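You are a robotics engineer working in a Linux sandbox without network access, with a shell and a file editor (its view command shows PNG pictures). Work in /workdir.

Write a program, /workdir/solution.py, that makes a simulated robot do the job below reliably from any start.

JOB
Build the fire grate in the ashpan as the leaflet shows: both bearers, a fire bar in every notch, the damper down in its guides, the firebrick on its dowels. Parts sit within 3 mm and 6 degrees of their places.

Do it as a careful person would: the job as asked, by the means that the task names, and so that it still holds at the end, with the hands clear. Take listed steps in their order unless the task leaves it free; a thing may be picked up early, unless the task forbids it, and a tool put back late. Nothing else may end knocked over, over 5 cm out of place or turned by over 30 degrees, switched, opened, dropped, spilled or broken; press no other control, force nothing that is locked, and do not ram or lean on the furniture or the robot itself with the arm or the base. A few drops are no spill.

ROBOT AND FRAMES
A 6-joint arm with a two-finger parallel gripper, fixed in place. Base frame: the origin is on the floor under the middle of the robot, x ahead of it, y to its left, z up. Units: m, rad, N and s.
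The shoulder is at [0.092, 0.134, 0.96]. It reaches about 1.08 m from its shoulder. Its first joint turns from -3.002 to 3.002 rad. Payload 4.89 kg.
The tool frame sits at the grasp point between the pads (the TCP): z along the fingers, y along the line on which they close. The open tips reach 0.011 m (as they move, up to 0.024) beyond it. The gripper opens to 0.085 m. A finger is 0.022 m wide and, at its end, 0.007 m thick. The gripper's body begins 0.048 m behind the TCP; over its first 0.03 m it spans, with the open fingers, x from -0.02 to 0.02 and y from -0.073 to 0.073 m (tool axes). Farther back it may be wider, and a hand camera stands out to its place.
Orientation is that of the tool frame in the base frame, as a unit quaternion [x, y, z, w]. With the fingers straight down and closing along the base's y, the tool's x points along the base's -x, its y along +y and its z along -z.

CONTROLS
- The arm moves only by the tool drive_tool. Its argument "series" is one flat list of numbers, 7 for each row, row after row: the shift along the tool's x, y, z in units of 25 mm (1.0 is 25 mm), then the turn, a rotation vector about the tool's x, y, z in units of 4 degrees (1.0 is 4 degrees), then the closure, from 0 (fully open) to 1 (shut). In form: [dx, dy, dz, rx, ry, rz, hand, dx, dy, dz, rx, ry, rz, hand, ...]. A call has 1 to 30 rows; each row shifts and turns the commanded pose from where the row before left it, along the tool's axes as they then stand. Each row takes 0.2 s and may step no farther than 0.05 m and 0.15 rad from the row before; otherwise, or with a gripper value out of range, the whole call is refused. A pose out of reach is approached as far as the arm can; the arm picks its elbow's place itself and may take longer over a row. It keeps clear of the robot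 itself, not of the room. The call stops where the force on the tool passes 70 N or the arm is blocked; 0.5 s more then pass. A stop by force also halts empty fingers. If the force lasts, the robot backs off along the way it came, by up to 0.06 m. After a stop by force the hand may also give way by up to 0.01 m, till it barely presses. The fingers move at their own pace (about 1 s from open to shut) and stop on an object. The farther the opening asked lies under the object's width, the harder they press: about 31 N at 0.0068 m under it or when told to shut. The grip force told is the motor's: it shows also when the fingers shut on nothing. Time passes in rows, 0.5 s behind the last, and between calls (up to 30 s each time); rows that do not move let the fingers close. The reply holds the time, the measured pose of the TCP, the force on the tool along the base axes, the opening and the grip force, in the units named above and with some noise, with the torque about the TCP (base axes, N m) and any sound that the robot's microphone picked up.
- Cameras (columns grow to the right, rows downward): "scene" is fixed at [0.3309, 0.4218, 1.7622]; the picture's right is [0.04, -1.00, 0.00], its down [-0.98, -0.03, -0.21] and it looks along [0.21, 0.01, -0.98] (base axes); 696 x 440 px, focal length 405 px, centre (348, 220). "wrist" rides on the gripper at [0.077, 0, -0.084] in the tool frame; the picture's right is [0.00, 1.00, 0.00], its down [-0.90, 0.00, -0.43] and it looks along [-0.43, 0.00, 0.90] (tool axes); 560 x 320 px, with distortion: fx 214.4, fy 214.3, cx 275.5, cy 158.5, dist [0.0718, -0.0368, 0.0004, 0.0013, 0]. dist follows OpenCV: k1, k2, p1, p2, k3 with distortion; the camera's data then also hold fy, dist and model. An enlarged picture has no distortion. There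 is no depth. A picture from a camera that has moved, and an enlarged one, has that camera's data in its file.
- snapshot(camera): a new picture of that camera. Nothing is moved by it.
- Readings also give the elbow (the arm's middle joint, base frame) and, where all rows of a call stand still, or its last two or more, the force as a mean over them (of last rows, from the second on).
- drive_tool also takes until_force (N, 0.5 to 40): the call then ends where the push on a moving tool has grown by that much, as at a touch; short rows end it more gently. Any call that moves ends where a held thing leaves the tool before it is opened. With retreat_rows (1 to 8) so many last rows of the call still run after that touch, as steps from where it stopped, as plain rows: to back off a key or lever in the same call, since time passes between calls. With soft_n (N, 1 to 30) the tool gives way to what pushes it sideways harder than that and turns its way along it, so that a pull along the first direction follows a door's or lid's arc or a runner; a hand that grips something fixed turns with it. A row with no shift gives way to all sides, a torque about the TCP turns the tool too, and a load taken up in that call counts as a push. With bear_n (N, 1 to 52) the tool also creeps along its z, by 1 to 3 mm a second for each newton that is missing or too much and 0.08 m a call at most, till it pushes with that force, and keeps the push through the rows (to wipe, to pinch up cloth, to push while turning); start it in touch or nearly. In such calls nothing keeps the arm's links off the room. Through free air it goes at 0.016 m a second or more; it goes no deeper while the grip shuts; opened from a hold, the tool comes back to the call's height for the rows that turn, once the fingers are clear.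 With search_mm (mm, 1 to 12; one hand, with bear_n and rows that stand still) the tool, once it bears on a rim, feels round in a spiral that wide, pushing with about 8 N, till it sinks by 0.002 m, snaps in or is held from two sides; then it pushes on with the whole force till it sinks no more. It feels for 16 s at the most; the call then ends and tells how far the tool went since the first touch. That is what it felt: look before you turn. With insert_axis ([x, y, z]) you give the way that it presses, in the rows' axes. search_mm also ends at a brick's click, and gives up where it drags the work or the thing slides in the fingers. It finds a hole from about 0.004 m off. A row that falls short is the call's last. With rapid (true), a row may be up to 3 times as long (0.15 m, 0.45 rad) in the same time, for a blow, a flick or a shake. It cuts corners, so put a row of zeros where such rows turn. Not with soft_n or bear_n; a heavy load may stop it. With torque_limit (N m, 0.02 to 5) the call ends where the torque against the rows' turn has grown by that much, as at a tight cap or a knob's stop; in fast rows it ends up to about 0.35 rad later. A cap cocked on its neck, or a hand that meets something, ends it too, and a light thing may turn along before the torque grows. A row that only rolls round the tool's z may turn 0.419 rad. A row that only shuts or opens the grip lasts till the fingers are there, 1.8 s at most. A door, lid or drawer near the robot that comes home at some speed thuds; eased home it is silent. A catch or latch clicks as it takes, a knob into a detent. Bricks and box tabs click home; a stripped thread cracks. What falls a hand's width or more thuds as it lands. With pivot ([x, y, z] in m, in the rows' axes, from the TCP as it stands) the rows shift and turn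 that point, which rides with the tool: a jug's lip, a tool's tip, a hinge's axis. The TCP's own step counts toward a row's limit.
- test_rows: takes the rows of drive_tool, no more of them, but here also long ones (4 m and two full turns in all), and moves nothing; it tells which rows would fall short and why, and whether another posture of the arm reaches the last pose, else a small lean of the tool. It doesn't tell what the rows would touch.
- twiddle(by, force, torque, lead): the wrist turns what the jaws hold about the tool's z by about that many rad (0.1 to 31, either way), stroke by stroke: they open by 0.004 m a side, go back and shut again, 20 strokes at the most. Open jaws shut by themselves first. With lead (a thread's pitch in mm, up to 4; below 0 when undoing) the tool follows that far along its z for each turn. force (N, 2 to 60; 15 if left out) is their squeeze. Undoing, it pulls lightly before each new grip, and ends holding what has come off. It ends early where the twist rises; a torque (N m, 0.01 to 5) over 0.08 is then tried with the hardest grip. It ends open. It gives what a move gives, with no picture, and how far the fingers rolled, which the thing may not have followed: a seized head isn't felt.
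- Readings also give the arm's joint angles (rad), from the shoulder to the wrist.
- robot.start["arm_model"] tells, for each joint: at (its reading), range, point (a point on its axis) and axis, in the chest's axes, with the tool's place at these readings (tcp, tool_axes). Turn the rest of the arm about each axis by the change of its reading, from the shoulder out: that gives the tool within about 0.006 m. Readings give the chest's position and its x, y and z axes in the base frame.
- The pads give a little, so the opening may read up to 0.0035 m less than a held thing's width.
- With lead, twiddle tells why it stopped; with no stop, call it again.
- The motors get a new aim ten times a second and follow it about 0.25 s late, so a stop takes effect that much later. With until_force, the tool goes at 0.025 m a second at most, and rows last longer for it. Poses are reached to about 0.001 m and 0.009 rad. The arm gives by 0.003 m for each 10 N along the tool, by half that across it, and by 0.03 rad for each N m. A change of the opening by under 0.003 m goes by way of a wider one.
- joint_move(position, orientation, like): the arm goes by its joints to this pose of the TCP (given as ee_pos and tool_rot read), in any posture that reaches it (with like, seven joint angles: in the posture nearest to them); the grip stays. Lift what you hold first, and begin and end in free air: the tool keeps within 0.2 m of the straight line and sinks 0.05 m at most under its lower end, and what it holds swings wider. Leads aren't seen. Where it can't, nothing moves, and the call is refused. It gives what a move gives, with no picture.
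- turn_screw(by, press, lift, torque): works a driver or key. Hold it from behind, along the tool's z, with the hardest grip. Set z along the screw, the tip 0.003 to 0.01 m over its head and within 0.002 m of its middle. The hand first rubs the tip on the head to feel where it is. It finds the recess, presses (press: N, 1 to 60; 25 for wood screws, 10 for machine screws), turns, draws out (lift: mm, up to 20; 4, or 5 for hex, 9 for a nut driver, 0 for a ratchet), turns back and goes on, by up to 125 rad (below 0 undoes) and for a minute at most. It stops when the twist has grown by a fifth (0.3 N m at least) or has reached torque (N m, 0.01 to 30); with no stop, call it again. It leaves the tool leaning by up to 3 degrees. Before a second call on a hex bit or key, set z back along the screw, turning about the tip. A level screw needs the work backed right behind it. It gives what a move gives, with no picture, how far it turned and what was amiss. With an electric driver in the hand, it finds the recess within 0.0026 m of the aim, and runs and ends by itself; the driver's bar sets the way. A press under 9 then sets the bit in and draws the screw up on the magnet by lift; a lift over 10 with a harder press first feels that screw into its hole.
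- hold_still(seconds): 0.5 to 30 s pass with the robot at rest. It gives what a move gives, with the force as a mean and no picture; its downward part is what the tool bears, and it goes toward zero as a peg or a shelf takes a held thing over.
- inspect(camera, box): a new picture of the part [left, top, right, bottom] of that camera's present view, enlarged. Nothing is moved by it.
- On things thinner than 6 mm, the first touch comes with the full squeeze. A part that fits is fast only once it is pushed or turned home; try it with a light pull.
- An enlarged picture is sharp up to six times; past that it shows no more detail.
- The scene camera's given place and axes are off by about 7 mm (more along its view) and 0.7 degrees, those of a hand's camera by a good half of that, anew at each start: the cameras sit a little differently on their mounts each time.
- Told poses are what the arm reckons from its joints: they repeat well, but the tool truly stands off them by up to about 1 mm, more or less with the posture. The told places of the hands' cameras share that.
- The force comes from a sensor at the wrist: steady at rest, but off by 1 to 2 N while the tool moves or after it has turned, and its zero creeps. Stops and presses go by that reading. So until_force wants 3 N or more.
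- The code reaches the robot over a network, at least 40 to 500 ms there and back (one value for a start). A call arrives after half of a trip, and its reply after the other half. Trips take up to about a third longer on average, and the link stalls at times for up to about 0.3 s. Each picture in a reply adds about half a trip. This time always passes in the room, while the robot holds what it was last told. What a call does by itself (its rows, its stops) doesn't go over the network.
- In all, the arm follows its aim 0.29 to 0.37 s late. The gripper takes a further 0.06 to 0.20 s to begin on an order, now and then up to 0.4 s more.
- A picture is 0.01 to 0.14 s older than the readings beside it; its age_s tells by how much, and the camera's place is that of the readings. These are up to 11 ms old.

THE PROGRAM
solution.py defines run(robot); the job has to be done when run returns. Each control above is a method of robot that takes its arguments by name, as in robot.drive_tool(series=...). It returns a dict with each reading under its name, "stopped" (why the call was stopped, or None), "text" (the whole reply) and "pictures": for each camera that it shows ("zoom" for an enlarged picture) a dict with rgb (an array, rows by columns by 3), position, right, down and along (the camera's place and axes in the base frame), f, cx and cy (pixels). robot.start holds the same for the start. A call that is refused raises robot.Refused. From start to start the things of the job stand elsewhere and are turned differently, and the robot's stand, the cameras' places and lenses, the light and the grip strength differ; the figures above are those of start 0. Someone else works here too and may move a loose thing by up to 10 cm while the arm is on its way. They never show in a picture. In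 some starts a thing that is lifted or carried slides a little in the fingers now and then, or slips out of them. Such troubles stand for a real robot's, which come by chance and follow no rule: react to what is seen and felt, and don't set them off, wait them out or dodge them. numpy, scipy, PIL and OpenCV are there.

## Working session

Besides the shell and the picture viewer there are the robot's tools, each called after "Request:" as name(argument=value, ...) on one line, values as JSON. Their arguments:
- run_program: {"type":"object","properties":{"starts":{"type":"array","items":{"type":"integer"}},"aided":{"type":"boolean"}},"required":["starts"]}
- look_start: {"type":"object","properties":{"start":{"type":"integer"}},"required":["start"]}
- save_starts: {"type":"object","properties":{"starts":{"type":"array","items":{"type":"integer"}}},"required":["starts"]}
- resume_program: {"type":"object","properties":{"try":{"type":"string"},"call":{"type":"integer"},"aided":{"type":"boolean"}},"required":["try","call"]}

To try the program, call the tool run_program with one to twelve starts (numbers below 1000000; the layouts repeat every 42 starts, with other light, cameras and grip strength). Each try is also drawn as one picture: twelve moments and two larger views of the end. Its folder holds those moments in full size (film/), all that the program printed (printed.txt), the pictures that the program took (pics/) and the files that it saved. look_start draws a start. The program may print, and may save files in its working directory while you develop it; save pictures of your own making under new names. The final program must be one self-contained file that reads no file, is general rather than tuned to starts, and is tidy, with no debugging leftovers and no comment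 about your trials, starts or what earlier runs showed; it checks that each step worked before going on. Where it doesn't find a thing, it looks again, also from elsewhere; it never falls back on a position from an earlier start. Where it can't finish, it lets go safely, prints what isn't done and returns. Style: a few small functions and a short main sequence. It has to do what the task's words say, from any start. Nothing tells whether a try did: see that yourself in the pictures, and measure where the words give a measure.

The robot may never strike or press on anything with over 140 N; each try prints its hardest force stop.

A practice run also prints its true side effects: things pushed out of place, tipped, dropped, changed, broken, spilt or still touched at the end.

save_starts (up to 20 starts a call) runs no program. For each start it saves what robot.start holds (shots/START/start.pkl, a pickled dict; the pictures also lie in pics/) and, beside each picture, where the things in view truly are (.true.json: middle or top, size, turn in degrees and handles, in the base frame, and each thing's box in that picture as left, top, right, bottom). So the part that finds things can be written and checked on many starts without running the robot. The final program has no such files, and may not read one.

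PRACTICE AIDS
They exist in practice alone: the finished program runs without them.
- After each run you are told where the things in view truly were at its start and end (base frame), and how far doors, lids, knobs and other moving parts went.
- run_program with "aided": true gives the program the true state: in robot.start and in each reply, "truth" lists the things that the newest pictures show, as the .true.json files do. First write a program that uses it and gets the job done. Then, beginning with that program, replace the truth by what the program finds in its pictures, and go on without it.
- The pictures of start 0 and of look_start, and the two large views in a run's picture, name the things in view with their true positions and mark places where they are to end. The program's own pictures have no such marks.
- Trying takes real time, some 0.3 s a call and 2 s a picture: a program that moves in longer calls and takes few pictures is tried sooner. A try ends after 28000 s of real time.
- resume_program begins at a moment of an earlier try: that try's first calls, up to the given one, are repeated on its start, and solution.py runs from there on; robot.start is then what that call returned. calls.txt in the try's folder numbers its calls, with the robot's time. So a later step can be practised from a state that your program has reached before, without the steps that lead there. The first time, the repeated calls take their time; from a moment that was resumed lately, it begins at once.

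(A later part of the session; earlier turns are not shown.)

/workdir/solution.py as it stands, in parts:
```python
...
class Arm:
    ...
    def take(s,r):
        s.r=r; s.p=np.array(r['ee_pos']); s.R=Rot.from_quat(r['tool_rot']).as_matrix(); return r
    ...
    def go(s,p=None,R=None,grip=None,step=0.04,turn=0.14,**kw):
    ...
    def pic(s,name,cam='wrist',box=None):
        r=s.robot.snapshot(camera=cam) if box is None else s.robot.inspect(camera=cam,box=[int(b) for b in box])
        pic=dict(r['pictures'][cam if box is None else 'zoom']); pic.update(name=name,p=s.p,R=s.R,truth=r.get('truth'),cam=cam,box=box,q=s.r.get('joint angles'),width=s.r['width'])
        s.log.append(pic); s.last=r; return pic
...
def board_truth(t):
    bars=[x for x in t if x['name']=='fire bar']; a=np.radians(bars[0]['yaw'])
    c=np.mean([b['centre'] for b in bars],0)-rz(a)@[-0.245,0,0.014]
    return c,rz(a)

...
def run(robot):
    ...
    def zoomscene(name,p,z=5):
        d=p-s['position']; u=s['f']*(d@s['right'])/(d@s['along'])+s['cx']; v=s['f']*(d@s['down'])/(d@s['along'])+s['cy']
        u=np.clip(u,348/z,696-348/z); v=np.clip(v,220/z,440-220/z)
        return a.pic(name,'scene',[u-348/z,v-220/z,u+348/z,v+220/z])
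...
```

View /workdir/pics/a.png

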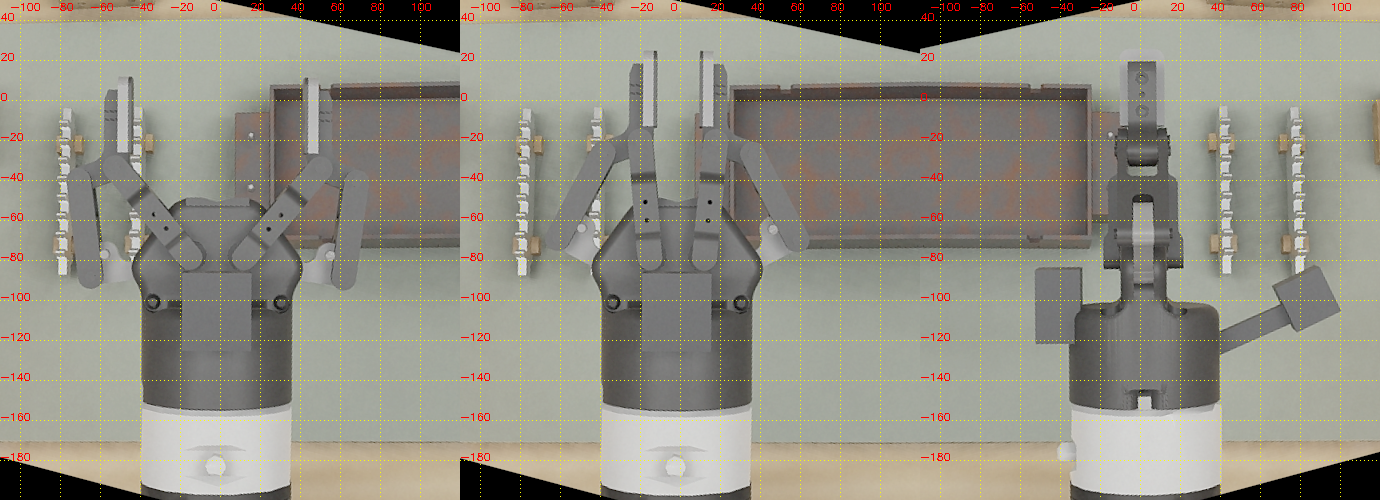

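```bash
cd /workdir; cat > t.py <<'E'
import pickle,numpy as np
from scipy.spatial.transform import Rotation as Rot
np.set_printoptions(precision=2,suppress=True,linewidth=150)
for f in ('007_start23','006_start12','008_start19'):
    L=pickle.load(open(f'runs/{f}/log.pkl','rb'))[:20]
    P=np.unique(np.array([p['p'] for p in L])*1000,axis=0)
    per=np.arange(0.6,2.5,0.0001)
    s=sum(abs(np.exp(2j*np.pi*P[:,k,None]/per).mean(0)) for k in range(3))/3
    print(f,len(P),per[s.argmax()],s.max())
E
python3 t.py; grep -h down runs/009_start*/dbg.txt | awk '{printf "%s ", $0; if (NR%9==0) print ""}' | sed 's/down//g; s/  */ /g'
```

```text
007_start23 20 2.14189999999983 0.4290020938173142
006_start12 20 1.5941999999998906 0.4497967263154174
008_start19 12 2.279599999999815 0.44583075385462645
 [-0.1 -0. 0.6] [-0.1 -0.2 0.3] [0.1 0.3 1.4] [-0. 0.8 4.3] [0.2 0.4 4.5] [ 0.1 -0. 4.6] [0.2 0. 4.2] [-0.4 0.2 4.4] [-0.3 -0.1 9.3] 
 [-0.4 0.2 0.6] [-0.1 -0.2 0.2] [-0.4 -0. 0.7] [0. 0.4 3.7] [ 0.2 -0.2 3.7] [0.3 1.4 3.8] [ 0.2 -0.5 3.8] [0. 0.3 3.9] [ 0.2 -0.2 4. ] 
 [-0. 0.3 0.5] [-0.2 -0. 15.9] [0. 0.3 0.7] [0.4 0.1 3.8] [ 0.4 -0.1 4.2] [-0.1 0.6 4.1] [ 0.4 -0.5 4.2] [-0.9 0.5 3.7] [ 0.2 -0.1 3.9] 
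 [0.2 0.6 0.6] [0.3 0. 0.6] [0.1 0.5 1. ] [0.1 0.3 4.2] [-0.3 -0.2 4.2] [0.2 0.7 4.4] [-0. -0.7 4.3] [-0.3 0. 4.2] [-0.3 -0.3 4.3] 
 [ 0.4 -0.4 0. ] [0.5 0.7 0.7] [-0.6 0.5 0.7] [0.2 0.4 4.2] [ 0.1 -0.8 4.4] [0.5 0.9 4.3] [ 0. -0.3 4.5] [-0.1 0. 4.3] [ 0.9 -0.1 4.6] 
 [-0.3 0.2 0.7] [ 0.2 -0.2 0.6] [-0.3 0.9 1.1] [0.8 0.6 4.6] [-0.1 0. 4.4] [-0.3 0.2 9.8] [-0.3 -0.3 4.3] [-0.1 0.6 4.4] [0.9 0.2 4.4] 
```

```bash
cd /workdir; mkdir -p src; cat > src/a_geometry.py <<'E'
"""Builds the fire grate: both bearers, the bars from the middle outward, the damper, the firebrick.

Things are found by fitting the edges of their shapes to the pictures. Each part is picked up, measured in
the fingers, lowered by feel and checked in its place; one that lies wrongly is set down and gripped anew.
Lengths are in mm and angles in degrees. Poses are 4x4 matrices in the frame of the board's top: x along it
from the bars to the damper's stand, y toward the leaflet.
"""
from functools import lru_cache

import cv2
import numpy as np
from numpy.linalg import inv, norm
from scipy.spatial import ConvexHull
from scipy.spatial.transform import Rotation

UP = np.array([0.0, 0.0, 1.0])
RANDOM = np.random.default_rng(0)


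class Stuck(Exception):
    """The job cannot go on."""


class Setback(Exception):
    """A step went wrong and has to be begun anew."""


# ---------------------------------------------------------------- poses

def pose(shift=(0, 0, 0), turn=(0, 0, 0)):
    """Poses from origins and rotation vectors."""
    shift, turn = np.broadcast_arrays(shift, turn)
    T = np.tile(np.eye(4), shift.shape[:-1] + (1, 1))
    T[..., :3, :3] = Rotation.from_rotvec(np.radians(turn).reshape(-1, 3)).as_matrix().reshape(turn.shape + (3,))
    T[..., :3, 3] = shift
    return T


def at(x=0, y=0, z=0):
    return pose(shift=np.stack(np.broadcast_arrays(x, y, z), -1))


def turned(x=0, y=0, z=0):
    return pose(turn=np.stack(np.broadcast_arrays(x, y, z), -1))


def frame(x, y, z, origin):
    return pose(origin, turn_of(np.column_stack([x, y, z])))


def turn_of(T):
    return Rotation.from_matrix(T[..., :3, :3]).as_rotvec(degrees=True)


def carry(T, points):
    return points @ T[..., :3, :3].swapaxes(-1, -2) + T[..., None, :3, 3]


def apart(A, B):
    """The distance and the angle between poses."""
    return norm(A[..., :3, 3] - B[..., :3, 3], axis=-1), norm(turn_of(inv(A) @ B), axis=-1)


def unit(v):
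    return v / (norm(v, axis=-1, keepdims=True) + 1e-9)


def grid(*values):
    return [g.ravel() for g in np.meshgrid(*values)]


# ---------------------------------------------------------------- shapes

def prism(outline, axis, low, high):
    """The corners of a convex outline drawn out along an axis."""
    return np.array([np.insert(np.array(p, float), axis, h) for h in (low, high) for p in outline])


def box(x0, x1, y0, y1, z0, z1):
    return prism([(x0, y0), (x1, y0), (x1, y1), (x0, y1)], 2, z0, z1)


def mirrored(solids, *axes):
    for axis in axes:
        solids = solids + [s * (1 - 2 * np.eye(3)[axis]) for s in solids]
    return solids


class Shape:
    """A union of convex prisms, with points along its edges, their tangents and the two faces' normals."""

    def __init__(self, solids, spacing=2.0):
        self.solids = solids
        self.planes = [np.unique(ConvexHull(s).equations.round(7), axis=0) for s in solids]
        self.corners = np.vstack(solids)
        self.size = np.ptp(self.corners, axis=0)
        rows = []
        for solid, planes in zip(solids, self.planes):
            n = len(solid) // 2
            for i in range(n):
                for a, b in solid[[[i, (i + 1) % n], [n + i, n + (i + 1) % n], [i, n + i]]]:
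                    faces = planes[abs(planes @ np.append((a + b) / 2, 1)) < 1e-3, :3]
                    count = int(norm(b - a) / spacing)
                    rows += [(a + (b - a) * (k + 0.5) / count, unit(b - a), faces[0], faces[-1]) for k in range(count)]
        points, tangents, n1, n2 = np.array(rows).transpose(1, 0, 2)
        real = sum(self.contains(points + 0.2 * way) for way in (n1 - n2, n2 - n1, n1 + n2)) % 2 == 0
        self.points, self.tangents, self.normals = points[real], tangents[real], (n1[real], n2[real])

    def contains(self, points):
        return np.any([(points @ p[:, :3].T + p[:, 3]).max(-1) < 0 for p in self.planes], axis=0)


class Thing:
    def __init__(self, shape=None, place=None):
        self.shape = shape
        self.pose = at() if place is None else place


class Part(Thing):
    """entry: how far above its seat it first meets the grate; fall: how far above it may be let go."""

    def __init__(self, name, shape, stand, seat, entry, fall):
        super().__init__(shape, stand)
        self.name, self.stand, self.entry, self.fall = name, stand, entry, fall
        self.seats = seat @ turned(z=[0, 180])
        self.known = stand is not None

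    def seated(self):
        distance, angle = apart(self.pose, self.seats)
        return self.known and distance.min() < 2.2 and angle.min() < 4.5


TOOTH = np.array([(-2.7, 4.5), (2.7, 4.5), (2.7, 12.7), (0.7, 16.5), (-0.7, 16.5), (-2.7, 12.7)])
BEARER = Shape([box(-3, 3, -59, 59, -9.5, 4.5), prism([(-50, -9.5), (-46, -16.5), (46, -16.5), (50, -9.5)], 0, -3, 3)]
               + [prism(TOOTH + (13 * (k - 3.5), 0), 0, -3, 3) for k in range(8)])
BAR = Shape([box(-76, 76, -3.5, 3.5, -5, 14), prism([(-46, -5), (-37, -14), (37, -14), (46, -5)], 1, -3.5, 3.5)], 1.7)
DAMPER = Shape([box(-2, 2, -28, 28, -32, 26), box(-4, 4, -11.8, 11.8, 19.5, 32)], 1.0)
BRICK = Shape([box(-11, 11, -34, 34, -26, 26)])
BRICK_HOLES = np.array([(0, -18, -26), (0, 18, -26)])

PAN_RIM = mirrored([prism([(0, 21.5), (46.5, 21.5), (46.5, 30.5), (44.5, 33.5), (0, 33.5)], 1, 51, 54),
                    prism([(88, 21.5), (53.5, 21.5), (53.5, 30.5), (55.5, 33.5), (88, 33.5)], 1, 51, 54)], 0, 1)
PAN_WALLS = mirrored([box(-88, 88, 51, 54, 0, 21.5), box(-88, -85, 22, 51, 3.5, 33.5), box(85, 88, 0, 51, 0, 33.5)], 1)
PAN_GUIDES = mirrored([box(-96, -93, 22, 32, 0, 33.5), box(-93, -88, 28.6, 32, 0, 31.5)], 1)
PAN_BASE = [box(-88, 85, -51, 51, 0, 3.5), box(-93, -88, -28.6, 28.6, 0, 3.5), box(88.4, 112, -35.8, 35.8, 0, 29.5)]
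PAN = Thing(Shape(PAN_RIM + PAN_WALLS + PAN_GUIDES + PAN_BASE), at(0, 35))

BAR_STANDS = [(-245, y) for y in (40, 0, 80, -40, 120, -80, -120)]
BEARER_STANDS = [(180, 20), (230, 20)]
DAMPER_STAND = (300, 65)
STANDS = Thing(Shape([s + (*p, 0) for p in BAR_STANDS for s in mirrored([box(54, 66, 3.8, 9, 0, 13.5)], 0, 1)]
                     + [s + (*p, 0) for p in BEARER_STANDS for s in mirrored([box(3.3, 9, 30, 42, 0, 10.6)], 0, 1)]
                     + [s + (*DAMPER_STAND, 0) for s in mirrored([box(2.6, 10, -22, 22, 0, 15.8)], 0)]))
BOARD = Thing(Shape([box(-350, 350, -150, 150, -9, 0)], 5))
BOARD_HEIGHT = 749
LEAFLET = Shape([prism([(-96, -9), (45, 256), (96, -9)], 0, -210, 210)], 5)


def leaflet_steps():
    """The parts in the order of the leaflet."""
    bearers = [Part("grate bearer", BEARER, at(*stand, 16.5), PAN.pose @ at(x, 0, 31), 19, 2)
               for stand, x in zip(BEARER_STANDS, (-50, 50))]
    bars = [Part("fire bar", BAR, at(*stand, 14), PAN.pose @ at(0, 13 * notch, 41), 21, 11)
            for stand, notch in zip(BAR_STANDS, (0, 1, -1, 2, -2, 3, -3))]
    return [*bearers, *bars,
            Part("damper plate", DAMPER, at(*DAMPER_STAND, 32), PAN.pose @ at(-90.6, 0, 35.5), 30, 12),
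            Part("firebrick", BRICK, None, PAN.pose @ at(100.3, 0, 55.5), 8, 1)]


def tip_reach(opening):
    """How far the fingertips stand beyond the tool's origin; they swing on links."""
    return np.sqrt(57.15 ** 2 - (opening / 2 - 5.6) ** 2) - 32.75


@lru_cache(None)
def fingers(opening):
    y, z = opening / 2, tip_reach(opening)
    links = prism([(y, z - 38), (y + 31, z - 42), (68 + y / 8, -72), (60, -95), (0, -95)], 0, -19, 19)
    return Shape(mirrored([box(-11, 11, y, y + 7, z - 38, z), box(-8, 8, y + 7, y + 14, z - 42, z - 4.5), links], 1))


@lru_cache(None)
def hand_points(width):
    """Points on the hand with its camera, both shut on that width and opened from it."""
    body = Shape([box(-39, 39, -39, 39, -290, -100), box(-55, -30, -18, 18, -125, -83),
                  box(60, 102, -16, 16, -120, -81)], 8)
    jaws = [fingers(width), fingers(width + PLAY)]
    return np.vstack([body.points, body.corners] + [j.corners for j in jaws] + [j.points[::7] for j in jaws]
                     + [j.points[j.points[:, 2] > j.points[:, 2].max() - 6] for j in jaws])


PLAY = 10
E
cat > src/b_vision.py <<'E'


# ---------------------------------------------------------------- pictures

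def depth_map(things, eye, f, centre, size):
    """The depth of the nearest thing at each pixel of a pinhole camera."""
    nearness = np.full(size, 1e-9)
    for thing in things:
        T = inv(eye) @ thing.pose
        for solid, planes in zip(thing.shape.solids, thing.shape.planes):
            corners = carry(T, solid)
            pixels = f * corners[:, :2] / np.maximum(corners[:, 2:], 1) + centre
            (u0, v0), (u1, v1) = np.clip([pixels.min(0), pixels.max(0) + 2], 0, size[::-1]).astype(int)
            u, v = (np.arange(u0, u1) - centre[0]) / f, (np.arange(v0, v1)[:, None] - centre[1]) / f
            front, back = 1.0, 0.0
            for n, height in zip(planes[:, :3] @ T[:3, :3].T, planes @ inv(T)[:, 3] + 1e-6):
                crossing = -n[0] / height * u - (n[1] * v + n[2]) / height
                front, back = (np.minimum(front, crossing), back) if height > 0 else (front, np.maximum(back, crossing))
            patch = nearness[v0:v1, u0:u1]
            np.maximum(patch, np.where(front > back, front, 0), out=patch)
    return 1 / nearness


def widened(image, radius):
    return cv2.dilate(image, cv2.getStructuringElement(cv2.MORPH_ELLIPSE, (2 * radius + 1,) * 2))


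class View:
    """A picture with its camera's place. mount corrects that camera, drift this one picture."""

    def __init__(self, picture, board, mount, hand=()):
        self.told = frame(picture["right"], picture["down"], picture["along"], 1000 * np.array(picture["position"]))
        self.board, self.mount, self.drift, self.hand = board, mount, Thing(), list(hand)
        self.f, self.centre = picture["f"], np.array([picture["cx"], picture["cy"]]) - 0.5
        self.image = cv2.GaussianBlur(np.log(picture["rgb"].astype(np.float32) + 20), (0, 0), 0.7)
        self.size = self.image.shape[:2]

    @property
    def eye(self):
        return self.drift.pose @ inv(self.board.pose) @ self.told @ self.mount.pose

    def project(self, T, points):
        """The pixels and depths of points of a thing at pose T."""
        seen = carry(inv(self.eye) @ T, points)
        return self.f * seen[..., :2] / np.maximum(seen[..., 2:], 1) + self.centre, seen[..., 2]

    def shows(self, pixels):
        u, v = pixels[..., 0], pixels[..., 1]
        return (u > 3) & (v > 3) & (u < self.size[1] - 4) & (v < self.size[0] - 4)

    def cells(self, pixels):
        return tuple(np.clip(pixels[..., 1 - k] + 0.5, 0, self.size[k] - 1).astype(int) for k in (0, 1))

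    def sample(self, pixels):
        return cv2.remap(self.image, pixels.astype(np.float32), None, cv2.INTER_LINEAR, borderMode=cv2.BORDER_REPLICATE)

    def depth(self, things):
        return widened(depth_map([*things, *self.hand], self.eye, self.f, self.centre, self.size), 1)

    def edges(self, thing, depth):
        """The thing's edge points that are in sight, with their pixels and their normals in the picture."""
        shape, eye = thing.shape, (inv(thing.pose) @ self.eye)[:3, 3]
        pixels, distance = self.project(thing.pose, shape.points)
        facing = np.any([((eye - shape.points) * n).sum(1) > 0 for n in shape.normals], axis=0)
        seen = facing & self.shows(pixels) & (distance < depth[self.cells(pixels)] + 1)
        way = unit(self.project(thing.pose, shape.points + shape.tangents)[0] - pixels)
        return shape.points[seen], pixels[seen], way[seen, ::-1] * (1, -1)

    def match(self, pixels, normals, reach):
        """How far along each normal the picture's nearest good edge lies, and how clear it is (0 to 1)."""
        steps = np.arange(-int(2 * reach) - 3, int(2 * reach) + 4)
        line = pixels[:, None] + steps[:, None] * normals[:, None]
        side = (normals[:, ::-1] * (1, -1))[:, None]
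        profile = np.mean([self.sample(line + k * side) for k in (-1.5, 0, 1.5)], axis=0)
        slope = norm(profile[:, 2:] - profile[:, :-2], axis=2)
        before, here, after = slope[:, :-2], slope[:, 1:-1], slope[:, 2:]
        peak = (here >= before) & (here > after)
        offset = peak * (steps[2:-2] + 0.5 * (after - before) / np.maximum(2 * here - before - after, 1e-6))
        clear = peak * here ** 2 / (here ** 2 + 0.1 ** 2)
        best = np.arange(len(pixels)), (clear * np.exp(-0.5 * (offset / reach) ** 2)).argmax(1)
        return offset[best], clear[best]

    def scale(self, T):
        """Pixels to a mm at that place."""
        return self.f / max((inv(self.eye) @ T)[2, 3], 80)


def matches(views, things, others, reach):
    """For each view and thing: its edge points in sight, and the picture's edges within reach of them."""
    for view in views:
        depth = view.depth([*things, *others])
        for thing in things:
            points, pixels, normals = view.edges(thing, depth)
            if len(points):
                offset, clear = view.match(pixels, normals, max(reach * view.scale(thing.pose), 1.3))
                yield view, thing, points, pixels + offset[:, None] * normals, normals, clear


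def misfit(found):
    return np.concatenate([((view.project(thing.pose, points)[0] - pixels) * normals).sum(1)
                           for view, thing, points, pixels, normals, _ in found])


def fit(views, things, others, free, reaches=(2, 1, 0.5, 0.3)):
    """Moves the poses in free, {thing: (mm, degrees) of doubt}, till the things' edges meet the pictures'.

    Returns the share of the edges that do."""
    starts = [thing.pose for thing in free]
    doubt = np.concatenate([np.broadcast_to(d, 3) for pair in free.values() for d in pair])
    x = np.zeros(len(doubt))

    def errors(x):
        steps = (x * doubt).reshape(-1, 6)
        for thing, start, step in zip(free, starts, pose(steps[:, :3], steps[:, 3:])):
            thing.pose = start @ step
        return misfit(found)

    for reach in reaches:
        found = list(matches(views, things, others, reach))
        if not found:
            return 0.0
        clear = np.concatenate([m[-1] for m in found])
        error = errors(x)
        slope = np.array([(errors(x + 1e-4 * e) - error) / 1e-4 for e in np.eye(len(x))])
        for _ in range(6):
            weighted = slope * 0.5 * clear / (1 + (error / max(reach, 0.7)) ** 2)
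            x = x - np.linalg.solve(weighted @ slope.T + np.eye(len(x)), weighted @ error + x)
            error = errors(x)
    return np.mean((clear > 0.25) & (abs(error) < 1.5))


class Evidence:
    """Rates many poses of a shape at once by those edges of a view that the known things don't explain."""
    WAYS, NEUTRAL = 12, 0.3

    def __init__(self, view, known, place):
        self.view, self.depth, self.scale = view, view.depth(known), view.scale(place)
        smooth = cv2.GaussianBlur(view.image, (0, 0), 0.7)
        du, dv = (cv2.Sobel(smooth, -1, *order, scale=0.25) for order in ((1, 0), (0, 1)))
        slope = np.array([norm(du * np.cos(a) + dv * np.sin(a), axis=2) for a in np.arange(self.WAYS) * np.pi / self.WAYS])
        slope = np.maximum(slope - 1.5 * np.roll(slope, self.WAYS // 2, axis=0), 0).astype(np.float32)
        slope = np.array([np.maximum(s - cv2.GaussianBlur(s, (0, 0), 3), 0) for s in slope])
        explained = np.zeros(slope.shape, np.uint8)
        for thing in known:
            _, pixels, normals = view.edges(thing, self.depth)
            for k in (-1, 0, 1):
                explained[((self.way(normals) + k) % self.WAYS, *view.cells(pixels))] = 1
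        cap = np.where([widened(e, 2) for e in explained], self.NEUTRAL, 1)
        self.clear, self.spread = np.minimum(slope ** 2 / (slope ** 2 + 0.035 ** 2), cap).astype(np.float32), {}

    def way(self, normals):
        return np.rint(np.arctan2(normals[..., 1], normals[..., 0]) * self.WAYS / np.pi).astype(int) % self.WAYS

    def near_edges(self, reach):
        if reach not in self.spread:
            maps, fade = self.clear, np.float32(np.exp(-1 / (reach * self.scale)))
            for _ in range(int(3 * reach * self.scale)):
                maps = np.maximum(maps, [fade * widened(m, 1) for m in maps])
            self.spread[reach] = maps - self.NEUTRAL
        return self.spread[reach]

    def rate(self, shape, poses, reach, count):
        some = np.linspace(0, len(shape.points) - 1, count).astype(int)
        points = shape.points[some]
        eye = np.einsum("nji,nj->ni", poses[:, :3, :3], self.view.eye[:3, 3] - poses[:, :3, 3])
        first, second = (eye @ n[some].T > (points * n[some]).sum(1) for n in shape.normals)
        pixels, distance = self.view.project(poses, points)
        along = self.view.project(poses, points + shape.tangents[some])[0] - pixels
        cells = self.view.cells(pixels)
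        weight = ((first ^ second) + 0.5 * (first & second)) * np.hypot(along[..., 0], along[..., 1]) * distance
        seen = self.view.shows(pixels) & (distance < self.depth[cells] + reach + 1)
        near = self.near_edges(reach)[((self.way(along) + self.WAYS // 2) % self.WAYS, *cells)]
        return (near * weight * seen).mean(1) / self.view.f


def best_of(rate, poses, count):
    score = np.concatenate([rate(poses[i:i + 4000]) for i in range(0, len(poses), 4000)])
    return poses[np.argsort(-score)[:count]]


def climb(rate, poses, shift, turn, rounds=10):
    """Betters each pose by ever smaller random steps; the best comes first."""
    for size in np.geomspace(1, 0.2, rounds):
        steps = RANDOM.normal(0, size, (len(poses), 24, 6)) * (RANDOM.random((len(poses), 24, 6)) < 0.6)
        steps[:, 0] = 0
        tried = poses[:, None] @ pose(steps[..., :3] * shift, steps[..., 3:] * turn)
        score = rate(tried.reshape(-1, 4, 4)).reshape(len(poses), -1)
        poses = tried[np.arange(len(poses)), score.argmax(1)]
    return poses[np.argsort(-score.max(1))]


def find_sheet(view, colour, corners, poses):
    """The pose at which a rectangle has most of a colour (weights of red, green, blue) over its surround."""
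    tint = cv2.GaussianBlur(view.image @ np.float32(colour), (0, 0), 1.5)
    share = np.linspace(0.05, 0.95, 12)[:, None, None]
    sides = np.roll(corners, -1, axis=0) - corners

    def rate(poses, gap):
        inner, outer = (view.project(poses, (corners + share * sides + d * unit(np.roll(sides, -1, axis=0))).reshape(-1, 3))[0]
                        for d in (gap, -gap))
        step = np.tanh(tint[view.cells(inner)] - tint[view.cells(outer)])
        return np.where(view.shows(inner) & view.shows(outer), step, 0.2).mean(1)

    poses = best_of(lambda p: rate(p, 20), poses, 40)
    for gap in (12, 4):
        poses = climb(lambda p: rate(p, gap), poses, (gap, gap, 0), (0, 0, gap / 5))
    return poses[0], rate(poses[:1], 8)[0]


def resting_poses(shape, ground, spot, radius, count):
    """Random poses of a shape lying about a spot: on one of its faces, or leaning."""
    faces = pose(turn=Rotation.create_group("O").as_rotvec(degrees=True))
    faces = faces[abs(faces[:, 2, :3]) @ shape.size < 100]
    lean = RANDOM.normal(0, 1, (count, 3)) * (RANDOM.random((count, 1)) < 0.4) * np.minimum(12 * swing(shape), 25)
    x, y = (spot[:2] + RANDOM.uniform(-radius, radius, (count, 2))).T
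    poses = at(x, y) @ turned(z=RANDOM.uniform(0, 360, count)) @ RANDOM.choice(faces, count) @ pose(turn=lean)
    poses[:, 2, 3] = ground.overlap(poses, shape.points[::len(shape.points) // 40])
    return poses


def swing(shape):
    """The turn about each of its axes that moves the shape's far corners by a mm."""
    return np.degrees(2 / np.sqrt(norm(shape.size) ** 2 - shape.size ** 2))


def search(shape, evidence, poses):
    """The pose of the shape that the views bear out best, starting from these guesses, and its rating."""
    def rate(reach, count, some=evidence):
        return lambda poses: np.mean([e.rate(shape, poses, reach, count) for e in some], axis=0)

    poses = best_of(rate(5, 50, evidence[:1]), poses, 30000)
    poses = climb(rate(4, 100), best_of(rate(5, 100), poses, 300), 4, 5 * swing(shape))
    poses = climb(rate(2, 200), poses[:40], 2, 2.5 * swing(shape))
    flips = pose(turn=Rotation.create_group("O").as_rotvec(degrees=True))
    flips = flips[norm(abs(flips[:, :3, :3]) @ shape.size - shape.size, axis=1) < 40]
    poses = climb(rate(2, 200), (poses[:4, None] @ flips).reshape(-1, 4, 4), 3, 2.5 * swing(shape))
    poses = climb(rate(1, 400), poses[:12], 0.8, swing(shape))
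    return poses[0], rate(1, 400)(poses[:1])[0]


def holes_seen(views, brick):
    """Above 0 where the underside of a brick at that pose shows its two holes, below 0 where it shows none."""
    score = 0.0
    for view in views:
        facing = unit((inv(brick) @ view.eye)[:3, 3] - BRICK_HOLES.mean(0)) @ -UP
        pixels = view.project(brick, BRICK_HOLES + np.array([(0, 0, 0), (0, 7, 0), (0, -7, 0)])[:, None])[0]
        if facing > 0.15 and view.shows(pixels).all():
            hole, *beside = view.sample(pixels).mean(2)
            score += facing * np.mean(np.min(beside, axis=0) - hole - 0.06)
    return score
E
cat > src/c_plan.py <<'E'


# ---------------------------------------------------------------- planning

SHOULDER = np.array([60.0, 0.0, 960.0])
STRETCH = 810
DOWNWARD = turned(y=180)
CAMERA = frame((0, 1, 0), (-0.9028, 0, -0.4301), (-0.4301, 0, 0.9028), (77, 0, -84))


class Ground:
    """The height of the topmost thing over each mm of the table."""
    ORIGIN, SIZE, FAR = np.array([700, 600]), (1200, 1400), 1e6

    def __init__(self, things, margin=0):
        depth = depth_map(things, at(z=self.FAR) @ turned(x=180), self.FAR, self.ORIGIN, self.SIZE)
        self.height = widened(np.maximum(self.FAR - depth, -BOARD.shape.size[2]).astype(np.float32), margin)

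    def under(self, points):
        u, v = self.ORIGIN[0] + points[..., 0] + 0.5, self.ORIGIN[1] - points[..., 1] + 0.5
        return self.height[np.clip(v, 0, self.SIZE[0] - 1).astype(int), np.clip(u, 0, self.SIZE[1] - 1).astype(int)]

    def overlap(self, poses, points):
        """How far each pose has to rise for the points that it carries to be clear."""
        batches = (carry(poses[i:i + 1000], points) for i in range(0, len(poses) + 1, 1000))
        return np.concatenate([(self.under(p) - p[..., 2]).max(1) for p in batches])


def lean_of(tools):
    return np.degrees(np.arccos(np.clip(-tools[..., 2, 2], -1, 1)))


class Reach:
    """Which tool poses the arm can take."""

    def __init__(self, board):
        self.board = board

    @property
    def shoulder(self):
        return carry(inv(self.board.pose), SHOULDER)[0]

    def bearing(self, point):
        way = point - self.shoulder
        return np.degrees(np.arctan2(way[..., 1], way[..., 0]))

    def joints(self, tools):
        """The places of the three wrist joints, from the forearm's end to the hand, and the hand's roll."""
        third = tools[:, :3, 3] - 242 * tools[:, :3, 2]
        radius = norm((third - self.shoulder)[:, :2], axis=1)
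        heading = np.radians(self.bearing(third)) - np.arcsin(134 / np.maximum(radius, 135))
        side = np.stack([-np.sin(heading), np.cos(heading), 0 * heading], -1)
        link = unit(np.cross(tools[:, :3, 2], side))
        roll = np.degrees(np.arccos(np.clip(-(link * tools[:, :3, 0]).sum(1), -1, 1)))
        return np.stack([third - 100 * link - 134 * side, third - 100 * link, third]), roll

    def stretch(self, tools):
        return norm(self.joints(tools)[0][0] - self.shoulder, axis=1)

    def eased(self, tools, limit, headroom=0):
        """The poses, leant outward about the fingertips as far as the arm's length needs, up to a limit."""
        tips = carry(tools, np.array([0, 0, 20.0]))[:, 0]
        axis, result = unit(np.cross(tips - self.shoulder, UP)), tools.copy()
        for angle in np.arange(0.5, limit + 0.1, 0.5):
            far = self.stretch(at(z=headroom) @ result) > STRETCH
            if far.any():
                result[far] = pose(tips[far], angle * axis[far]) @ pose(-tips[far]) @ tools[far]
        return result

    def cost(self, tools, ground, headroom=0):
        """How awkward each pose is; endless where the arm can't take it or its wrist would touch something."""
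        joints, roll = self.joints(tools)
        lean, stretch = lean_of(tools), self.stretch(at(z=headroom) @ tools)
        skin = joints[:, :, None] + np.array([(0, 0, -75), (70, 0, -45), (-70, 0, -45), (0, 70, -45), (0, -70, -45)])
        free = (ground.under(skin) < skin[..., 2]).all((0, 2))
        free &= norm((tools @ CAMERA)[:, :3, 3] - joints[0], axis=1) > 135
        able = free & (stretch <= STRETCH) & (stretch > 250) & (roll < 160) & (lean < 62)
        return np.where(able, lean / 15 + (lean / 40) ** 2 + roll / 120, np.inf)


def pad_contact(shape, axis, held):
    """The area on which the pads hold the shape at these poses in the hand, and that area's middle on it."""
    x, z = grid(np.arange(-10.5, 11), tip_reach(shape.size[axis]) - np.arange(0.5, 37))
    plane = np.delete(np.arange(3), axis)
    cells = np.stack(np.meshgrid(*[np.arange(-150, 150, 0.5) + 0.25] * 2, indexing="ij"), -1)
    pad = carry(inv(held), np.column_stack([x, 0 * x, z]))
    i, j = np.moveaxis(np.clip(2 * pad[..., plane] + 300, 0, 599).astype(int), -1, 0)
    left, right = (shape.contains(np.insert(cells, axis, side * (shape.size[axis] / 2 - 0.2), axis=-1))[i, j]
                   for side in (-1, 1))
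    both = (left & right)[..., None]
    return np.sqrt(both.sum((1, 2)) * (left | right).sum(1)), (pad * both).sum(1) / np.maximum(both.sum(1), 1)


def way_out(tool):
    """Upward, as nearly as the plane of the pads allows, scaled to a rise of 1."""
    way = UP - tool[:3, 1] * tool[2, 1]
    return way / way[2]


class Grips:
    """The ways to grip a shape where it lies, with the fingers closing along one of its axes."""

    def __init__(self, shape, place, axis, side, reach, ground):
        self.width, across = int(shape.size[axis]), side * place[:3, axis]
        down = unit(across * across[2] - UP)
        middle = frame(np.cross(across, down), across, down, place[:3, 3])
        top = carry(inv(middle) @ place, shape.corners)[:, 2].min()
        lean, shift, depth = grid(np.arange(-60, 61, 7.5), [-40, -28, -19.5, *np.arange(-13, 14, 3.25), 19.5, 28, 40],
                                  [*(top + np.array([6, 9, 11, 15, 24])), 4, 12])
        tools = (middle @ at(shift, 0, depth - 11 * abs(np.sin(np.radians(lean)))) @ turned(y=lean)
                 @ at(z=-tip_reach(self.width)))
        picks = reach.eased(tools, 3, 30)
        rise = np.maximum(ground.overlap(picks, hand_points(self.width)) + 1, 0)
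        raised = pose(rise[:, None] * way_out(middle))
        picks, held = raised @ picks, inv(raised @ tools) @ place
        area, contact = pad_contact(shape, axis, held)
        x, _, z = np.moveaxis(carry(held, shape.points[::4]), -1, 0)
        clear = ~((z < -76) | ((z < -43) & (abs(x) < 25))).any(1)
        for height in (0, 10, 25):
            clear &= ground.overlap(pose(height * way_out(middle)) @ picks, hand_points(self.width)) < 0
        cost = reach.cost(picks, ground, 25) + 0.5 * apart(picks, tools)[1] + 0.5 * (rise > 0)
        good = clear & (area > 8) & np.isfinite(cost)
        self.picks, self.held, self.area, self.contact = picks[good], held[good], area[good], contact[good]
        self.cost = cost[good] + 60 / np.sqrt(self.area) + self.sag(place)

    def sag(self, place):
        """How hard the shape's weight twists it in each grip."""
        return 3 * norm(self.contact @ place[:2, :3].T, axis=1) / np.sqrt(self.area)


class Move:
    def __init__(self, cost, pick, width, held, target):
        self.cost, self.pick, self.width, self.held, self.target = cost, pick, width, held, target


class Planner:
    """Chooses how to grip a part and where to take it: to its seat, or to a rest from which it can get there."""

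    def __init__(self, part, others, reach):
        self.part, self.reach, self.ground = part, reach, Ground(others, 1)
        self.rests = self.free_rests(Ground(others, 20))

    def free_rests(self, ground):
        shape = self.part.shape
        faces = pose(turn=Rotation.create_group("O").as_rotvec(degrees=True))
        faces[:, 2, 3] = abs(faces[:, 2, :3]) @ shape.size / 2
        x, yaw = grid([-60, 40, 140, 240], [0, 45])
        rests = ((at(x, -85) @ turned(z=yaw))[:, None] @ faces).reshape(-1, 4, 4)
        rests = rests[ground.overlap(rests, shape.points) < 0.5]
        if shape is DAMPER:
            rests = np.concatenate([rests[abs(rests[:, 2, 0]) > 0.9], self.part.stand @ turned(z=[0, 180])])
        return rests

    def best_move(self, all_grips, target, fall, headroom):
        moves = []
        for grips in all_grips:
            tools = target @ inv(grips.held)
            cost = grips.cost + grips.sag(target) + self.reach.cost(tools, self.ground, headroom)
            able = np.flatnonzero(np.isfinite(cost))
            short = np.maximum(self.ground.overlap(tools[able], hand_points(grips.width)) + 1, 0)
            cost[able] += np.where(short <= fall, 0.1 * short, np.inf)
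            if np.isfinite(cost).any():
                k = cost.argmin()
                moves.append(Move(cost[k], grips.picks[k], grips.width, grips.held[k], target))
        return sorted(moves, key=lambda m: m.cost)[:1]

    def plan(self, place, rests_allowed):
        """The first move on the way from that place to the seat, or None."""
        part, shape = self.part, self.part.shape
        grips = [Grips(shape, place, axis, side, self.reach, self.ground) for axis in range(3) for side in (1, -1)
                 if shape.size[axis] < 75 and abs(place[2, axis]) < 0.8]
        direct = [m for seat in part.seats for m in self.best_move(grips, seat, part.fall, part.entry + 8)]
        if direct or not rests_allowed:
            return min(direct, key=lambda m: m.cost, default=None)
        steps = [m for rest in self.rests for m in self.best_move(grips, rest, 0.5, 25)]
        steps.sort(key=lambda m: m.cost + 20 * self.moves_left(m.target))
        return next((m for m in steps[:6] if self.plan(m.target, rests_allowed - 1)), None)

    def moves_left(self, rest):
        """A rough count: the hand turns a part by a quarter at a time, and only about an axis that it spans."""
        if abs(rest[2, 2]) > 0.9:
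            return 1 if rest[2, 2] > 0 else 3
        return 2 if self.part.shape.size[abs(rest[2, :2]).argmin()] < 75 else 3
E
cat > src/d_arm.py <<'E'


# ---------------------------------------------------------------- the arm

class Arm:
    """Drives the tool to poses in the board's frame, keeping track of the commanded pose."""

    def __init__(self, robot, board):
        self.robot, self.board, self.closure, self.holding = robot, board, 0.0, None
        self.read(robot.start)
        self.aim = self.told

    def read(self, reply):
        self.told = pose(1000 * np.array(reply["ee_pos"]), Rotation.from_quat(reply["tool_rot"]).as_rotvec(degrees=True))
        self.opening = 1000 * reply["width"]

    @property
    def tool(self):
        return inv(self.board.pose) @ self.told

    def send(self, rows, **options):
        """One call of drive_tool; returns why it stopped, if it did."""
        reply = self.robot.drive_tool(series=[float(x) for row in rows for x in (*row, self.closure)], **options)
        self.read(reply)
        stopped = reply["stopped"] or ""
        if self.holding and ("left the tool" in stopped or self.opening < self.holding / 2 - 1):
            self.holding, self.aim = None, self.told
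            raise Setback("the part slipped out of the fingers")
        return stopped

    def rows_to(self, tool, stride):
        goal = self.board.pose @ tool
        shift, turn = goal[:3, 3] - self.aim[:3, 3], turn_of(inv(self.aim) @ goal)
        count = int(max(norm(shift) / stride, norm(turn) / 8)) + 1
        axes = (self.aim @ pose(turn=np.arange(count)[:, None] * turn / count))[:, :3, :3]
        self.aim = goal
        return [(*(shift @ R / count / 25), *(turn / count / 4)) for R in axes]

    def move(self, *tools, stride=35):
        """Goes through free air."""
        rows = [row for tool in tools for row in self.rows_to(tool, stride)] + [(0,) * 6]
        stopped = any(self.send(rows[i:i + 30]) for i in range(0, len(rows), 30))
        slack = inv(self.aim) @ self.told
        if stopped or norm(slack[:3, 3]) > 4:
            self.aim = self.told
            raise Setback("the arm did not get where it should")
        self.aim = self.aim @ pose(0.2 * slack[:3, 3], 0.2 * turn_of(slack))

    def feel(self, tool, force=5, stride=5):
        """Goes toward a pose till it meets that force; returns how far short it ended."""
        start = self.aim[:3, 3]
        rows = self.rows_to(tool, stride)
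        way = unit(self.aim[:3, 3] - start)
        stopped = any(self.send(rows[i:i + 30], until_force=force) for i in range(0, len(rows), 30))
        short = (self.aim - self.told)[:3, 3] @ way
        if stopped:
            self.aim = pose(-short * way) @ self.aim
            if apart(self.aim, self.told)[1] > 0.7:
                self.aim = self.told
        return short

    def open(self, opening):
        self.holding, self.closure = None, 1 - min(opening, 85) / 85
        self.send([(0,) * 6])

    def grip(self, width):
        self.open(0)
        if not width - 4.5 < self.opening < width + 3:
            self.open(width + PLAY)
            raise Setback("the fingers did not close on the part")
        self.holding = width
E
cat > src/e_job.py <<'E'


# ---------------------------------------------------------------- the bench

SURE = 0.5


class Bench:
    """What is known about the board and the things on it, and the ways to go about over it and look."""

    def __init__(self, robot):
        self.robot, self.parts = robot, leaflet_steps()
        self.board = Thing(place=at(z=BOARD_HEIGHT))
        self.mounts = {"scene": Thing(), "wrist": Thing()}
        self.arm, self.reach = Arm(robot, self.board), Reach(self.board)
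        self.fixed = [BOARD, PAN, STANDS]

    def others(self, part=None):
        return self.fixed + [p for p in self.parts if p.known and p is not part]

    def picture(self, camera, points):
        """An enlarged view that takes in these points."""
        whole = View(self.robot.start["pictures"][camera], self.board, self.mounts[camera])
        hand = []
        if camera == "wrist":
            whole.told = self.arm.told @ CAMERA
            hand = [Thing(fingers(max(round(self.arm.opening), 1)), self.arm.tool)]
        pixels, size = whole.project(at(), points)[0], np.array(whole.size[::-1])
        half = size / 2 * np.clip(((np.ptp(pixels, axis=0) + 16) / size).max(), 1 / 6, 1)
        middle = np.clip((pixels.min(0) + pixels.max(0)) / 2, half, size - half)
        reply = self.robot.inspect(camera=camera, box=[round(x) for x in (*(middle - half), *(middle + half))])
        return View(reply["pictures"]["zoom"], self.board, self.mounts[camera], hand)

    def travel(self, goal, load=np.zeros((0, 3))):
        """Goes to the goal, or to above it, at a height at which the hand and its load pass over everything."""
        ends = np.array([self.arm.tool, goal])
        lean = unit(np.cross(-UP, ends[:, :3, 2])) * lean_of(ends)[:, None]
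        bearing = self.reach.bearing(ends[:, :3, 3])
        roll = (turn_of(pose(turn=-lean) @ ends @ DOWNWARD)[:, 2] - bearing + 190) % 360 - 190
        distance, angle = apart(*ends)
        count = int(max(distance / 32, angle / 7, abs(np.diff(bearing + roll)[0]) / 7)) + 2
        path = (pose(np.linspace(*ends[:, :3, 3], count), np.linspace(*lean, count))
                @ turned(z=np.linspace(*(bearing + roll), count)) @ DOWNWARD)
        ground = Ground(self.others(), 12)
        np.maximum(ground.height, BRICK.size[2], out=ground.height)
        points = np.vstack([hand_points(min(round(self.arm.opening), 75)), load])
        rise = np.maximum(ground.overlap(self.reach.eased(path, 45, 60), points) + 18, 0)
        heights = path[:, 2, 3] + rise
        path[:, 2, 3] = np.minimum(np.maximum.accumulate(heights), np.maximum.accumulate(heights[::-1])[::-1])
        self.arm.move(*self.reach.eased(path, 45))

    def park(self):
        """Draws the hand back toward the robot, out of the scene camera's way."""
        back = pose(self.reach.shoulder, self.reach.bearing(np.zeros(3)) * UP)
        self.travel(back @ at(360, 0, -20) @ DOWNWARD)

    def look(self, points, stations):
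        """Views of the points through the hand's camera; a station is its heading, slant and distance."""
        middle, ground, views = (points.min(0) + points.max(0)) / 2, Ground(self.others(), 15), []
        for heading, slant, distance in stations:
            outward = unit(np.cross(middle - self.reach.shoulder, UP))
            tools = (pose(middle, np.arange(0, 50, 3)[:, None] * outward) @ turned(z=self.reach.bearing(middle) + heading)
                     @ turned(y=-slant) @ DOWNWARD @ turned(z=90) @ at(z=-distance) @ inv(CAMERA))
            able = np.isfinite(self.reach.cost(tools, ground)) & (ground.overlap(tools, hand_points(75)) < -10)
            if able.any():
                self.arm.closure = 0.0
                self.travel(tools[able.argmax()])
                views.append(self.picture("wrist", points))
        return views

    def steady(self, view, part):
        """Takes out the arm's small error of place by what the view shows of the pan and the stands."""
        fit([view], [PAN, STANDS], [part, *self.others(part)], {view.drift: (0.3, 0)}, (0.8, 0.4))


def find_board(bench):
    """Finds the board roughly in the scene camera: greener than the table, the pan and bars at their ends."""
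    pictures = bench.robot.snapshot(camera="scene")["pictures"]
    view = View(pictures["scene"], bench.board, bench.mounts["scene"])
    bench.board.pose = at(z=BOARD_HEIGHT)
    x, y, yaw = grid(np.arange(0, 1100, 20), np.arange(-900, 1000, 20), np.arange(0, 180, 4))
    found, contrast = find_sheet(view, (-10, 10, 0), BOARD.shape.corners[4:], at(x, y) @ turned(z=yaw))
    both = found @ turned(z=[0, 180])
    floor = np.column_stack(grid([-60, 0, 60], [40, 60, 80], [20]))
    bench.board.pose = bench.board.pose @ both[view.sample(view.project(both, floor)[0]).mean((1, 2)).argmin()]
    note("board", contrast, bench.board.pose)  #dbg
    return contrast > 0.4


def find_leaflet(bench):
    view = View(bench.robot.snapshot(camera="scene")["pictures"]["scene"], bench.board, bench.mounts["scene"])
    x, y, yaw = grid(np.arange(-400, 400, 15), np.arange(200, 500, 15), np.arange(-40, 41, 4))
    found, contrast = find_sheet(view, (-2, 0, 4), LEAFLET.corners[[0, 1, 4, 3]], at(x, y) @ turned(z=yaw))
    note("leaflet", contrast, found)  #dbg
    return Thing(LEAFLET, found)


def snap_to_pan(bench, view):
    """Shifts the board to where the view shows the pan."""
    evidence = Evidence(view, [], PAN.pose)
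    x, y, z = grid(np.arange(-45, 46, 3), np.arange(-45, 46, 3), np.arange(-15, 16, 5))
    poses = best_of(lambda p: evidence.rate(PAN.shape, p, 4, 300), PAN.pose @ at(x, y, z), 30)
    found = climb(lambda p: evidence.rate(PAN.shape, p, 2, 600), poses, 3, (0, 0, 1.5))[0]
    bench.board.pose = bench.board.pose @ found @ inv(PAN.pose)


def survey(bench):
    """Finds the board and the leaflet, and measures how the two cameras sit on their mounts."""
    heading = bench.reach.bearing(bench.arm.tool[:3, 3])
    for swerve in (0, 30, -30):
        bench.arm.move(inv(bench.board.pose) @ pose(SHOULDER, (heading + swerve) * UP) @ at(360, 0, 40) @ DOWNWARD)
        if find_board(bench):
            break
    else:
        raise Stuck("the board is not to be seen")
    bench.fixed = [BOARD, PAN, STANDS, find_leaflet(bench)]
    rough, scene = bench.board.pose, bench.picture("scene", box(-330, 320, -140, 140, 0, 30))
    snap_to_pan(bench, bench.look(box(-150, 170, -65, 135, 0, 30), [(0, 25, 300)])[0])
    scene.mount.pose = inv(scene.told) @ bench.board.pose @ inv(rough) @ scene.told @ scene.mount.pose
    stations = [(-80, 25, 250), (0, 50, 300), (0, 25, 190), (0, 25, 340), (80, 25, 250)]
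    views = [scene, *bench.look(box(-110, 125, -30, 100, 0, 35), stations)]
    free = {bench.board: (10, (0.05, 0.05, 2)), bench.mounts["wrist"]: (4, 0.5), scene.mount: (15, 1)}
    things = [thing for thing in bench.others() if thing.shape is not LEAFLET]
    share = fit(views, things, [], free, (8, 6, 4, 3, 2, 1.5, 1, 0.7, 0.5, 0.5))
    note("survey", share, bench.board.pose, bench.mounts["wrist"].pose, scene.mount.pose)  #dbg
    if share < SURE:
        raise Setback("the pictures of the board do not agree")


# ---------------------------------------------------------------- finding parts

def surroundings(spot, radius):
    return box(-radius, radius, -radius, radius, 0, 40) + (*spot[:2], 0)


def likely_spots(bench, part):
    """Where to look for a part: where it last was, where the scene camera suggests, then all over the table."""
    if part.pose[:3, 3].any():
        yield part.pose[:3, 3], 120
    bench.park()
    others, guesses = bench.others(part), []
    ground, tiles = Ground(others), np.column_stack(grid([-300, 20, 340], [-130, 150], [0]))
    for tile in tiles:
        evidence = Evidence(bench.picture("scene", surroundings(tile, 190)), others, pose(tile))
        guesses.append(search(part.shape, [evidence], resting_poses(part.shape, ground, tile, 170, 150000)))
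        note("tile", *guesses[-1])  #dbg
    for guess, _ in sorted(guesses, key=lambda g: -g[1])[:3]:
        yield guess[:3, 3], 40
    for tile in tiles:
        yield tile, 160


def find(bench, part):
    """Finds a part whose place isn't known, however it lies."""
    part.known = False
    others = bench.others(part)
    for spot, radius in likely_spots(bench, part):
        distance = 260 + radius / 2
        views = bench.look(surroundings(spot, radius + 30), [(0, 25, distance), (-70, 25, distance), (70, 25, distance)])
        if not views:
            continue
        guesses = resting_poses(part.shape, Ground(others), spot, radius, 25 * radius ** 2)
        part.pose, rating = search(part.shape, [Evidence(view, others, pose(spot)) for view in views], guesses)
        note("search", spot, radius, rating, part.pose, part=part)  #dbg
        if rating > 0.05 and examine(bench, part, anew=True):
            return
    raise Stuck(f"the {part.name} is not to be found")


def examine(bench, part, anew=False):
    """Measures a part from close by on several sides; tells whether it is about where it was thought to be."""
    part.known, others = True, bench.others(part)
    distance = 200 + np.ptp(carry(part.pose, part.shape.corners)[:, 2]) / 2
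    stations = [(70, 25, distance), (0, 40, distance + 30), (-70, 25, distance)]
    if np.cross(part.pose[:3, 3] - bench.reach.shoulder, bench.arm.tool[:3, 0])[2] > 0:
        stations.reverse()
    around = carry(part.pose, part.shape.corners * (1 + 30 / part.shape.size))
    views = bench.look(around, stations if anew else stations[:2])
    for view in views:
        bench.steady(view, part)
    if anew and views:
        guesses = part.pose @ pose(RANDOM.normal(0, 4, (3000, 3)), RANDOM.normal(0, 4, (3000, 3)) * swing(part.shape))
        part.pose, _ = search(part.shape, [Evidence(view, others, part.pose) for view in views], guesses)
    share = fit(views, [part], others, {part: (3, 3)})
    if part.shape is BRICK:
        part.pose = max(part.pose @ turned(x=[0, 180]), key=lambda p: holes_seen(views, p))
    part.known = share > SURE
    note("examine", share, part.pose, part=part)  #dbg
    return part.known


# ---------------------------------------------------------------- handling parts

def pick(bench, part, move):
    """Takes the part up, after a last look that it still lies there."""
    arm, out = bench.arm, way_out(move.pick)
    bench.travel(pose(35 * out) @ move.pick)
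    view, expected = bench.picture("wrist", carry(part.pose, part.shape.corners)), part.pose
    share = fit([view], [part], bench.others(part), {part: (0.7, 0.7)})
    note("prepick", share, part.pose, part=part)  #dbg
    if share < SURE or apart(part.pose, expected)[0] > 2.5:
        raise Setback("the part has moved")
    arm.open(move.width + PLAY)
    if arm.feel(pose(25 * out) @ move.pick, 8) > 3 or arm.feel(move.pick) > 2.5:
        arm.move(pose(25 * out) @ arm.tool)
        raise Setback("something is in the fingers' way")
    arm.grip(move.width)
    part.known = False
    gripped = inv(arm.tool) @ part.pose
    move.held[[0, 2], 3] = gripped[[0, 2], 3]
    arm.move(pose(25 * out) @ move.pick, stride=8)


def measure_in_hand(bench, part, move):
    """Sees how the part now sits in the fingers; returns the tool's pose that brings it to its target."""
    tool, shape = bench.arm.tool, part.shape
    part.pose = tool @ move.held
    view = bench.picture("wrist", carry(part.pose, shape.corners * (1 + 30 / shape.size)))
    evidence = Evidence(view, [], part.pose)
    x, z, turn = grid(np.arange(-12, 13), np.arange(-6, 25), np.arange(-20, 21, 2))
    slid = tool @ at(x, 0, z + 15) @ turned(y=turn) @ at(z=-15) @ move.held
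    rating = evidence.rate(shape, slid, 1, 400)
    note("slide", rating.max(), evidence.rate(shape, part.pose[None], 1, 400)[0], np.array([x, z, turn])[:, rating.argmax()])  #dbg
    across = abs(move.held[1, :3])
    share = fit([view], [part], [], {part: (1.5 - across, 0.3 + 1.2 * across)})
    move.held = inv(tool) @ part.pose
    bench.steady(view, part)
    note("inhand", share, move.held, view.drift.pose[:3, 3], view.drift.pose @ part.pose, part=part)  #dbg
    return inv(view.drift.pose) @ move.target @ inv(move.held)


def put(bench, part, move):
    """Carries the part over its target, lowers it by feel and lets go once it is down."""
    arm, ground = bench.arm, Ground(bench.others(part), 1)
    to_seat = apart(move.target, part.seats)[0].min() < 1
    hover = at(z=part.entry + 5 if to_seat else 22)
    bench.travel(hover @ move.target @ inv(move.held), carry(move.held, part.shape.points[::5]))
    goal = measure_in_hand(bench, part, move)
    for nudge in [(0, 0), (0, 0), (-0.7, 0.7), (-0.7, -0.7), (0.7, 0.7), (0.7, -0.7), (0, 1.5), (0, -1.5)]:
        arm.feel(hover @ goal)
        goal = at(*nudge) @ measure_in_hand(bench, part, move)
        arm.move(hover @ goal)
        stop = max(ground.overlap(goal[None], hand_points(move.width))[0] + 0.7, -2)
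        height = stop + arm.feel(at(z=stop) @ goal, 8 if to_seat else 3, 3)
        note("lowered", nudge, stop, height, (inv(goal) @ arm.tool))  #dbg
        if height < max(stop, 0) + 2.5:
            break
        arm.move(hover @ goal)
    else:
        arm.feel(goal)
    part.pose = move.target
    arm.open(move.width + PLAY - 3)
    arm.move(pose(25 * way_out(goal)) @ arm.tool, stride=12)


def install(bench, part):
    """Works on a part till it is seen in its seat."""
    for _ in range(10):
        try:
            if not part.known:
                find(bench, part)
            if part.seated():
                return
            move = Planner(part, bench.others(part), bench.reach).plan(part.pose, 2)
            if move is None:
                raise Stuck(f"the {part.name} lies where the hand cannot take it")
            note("PLAN", part.name, move.cost, move.width, lean_of(move.pick), move.held, move.target)  #dbg
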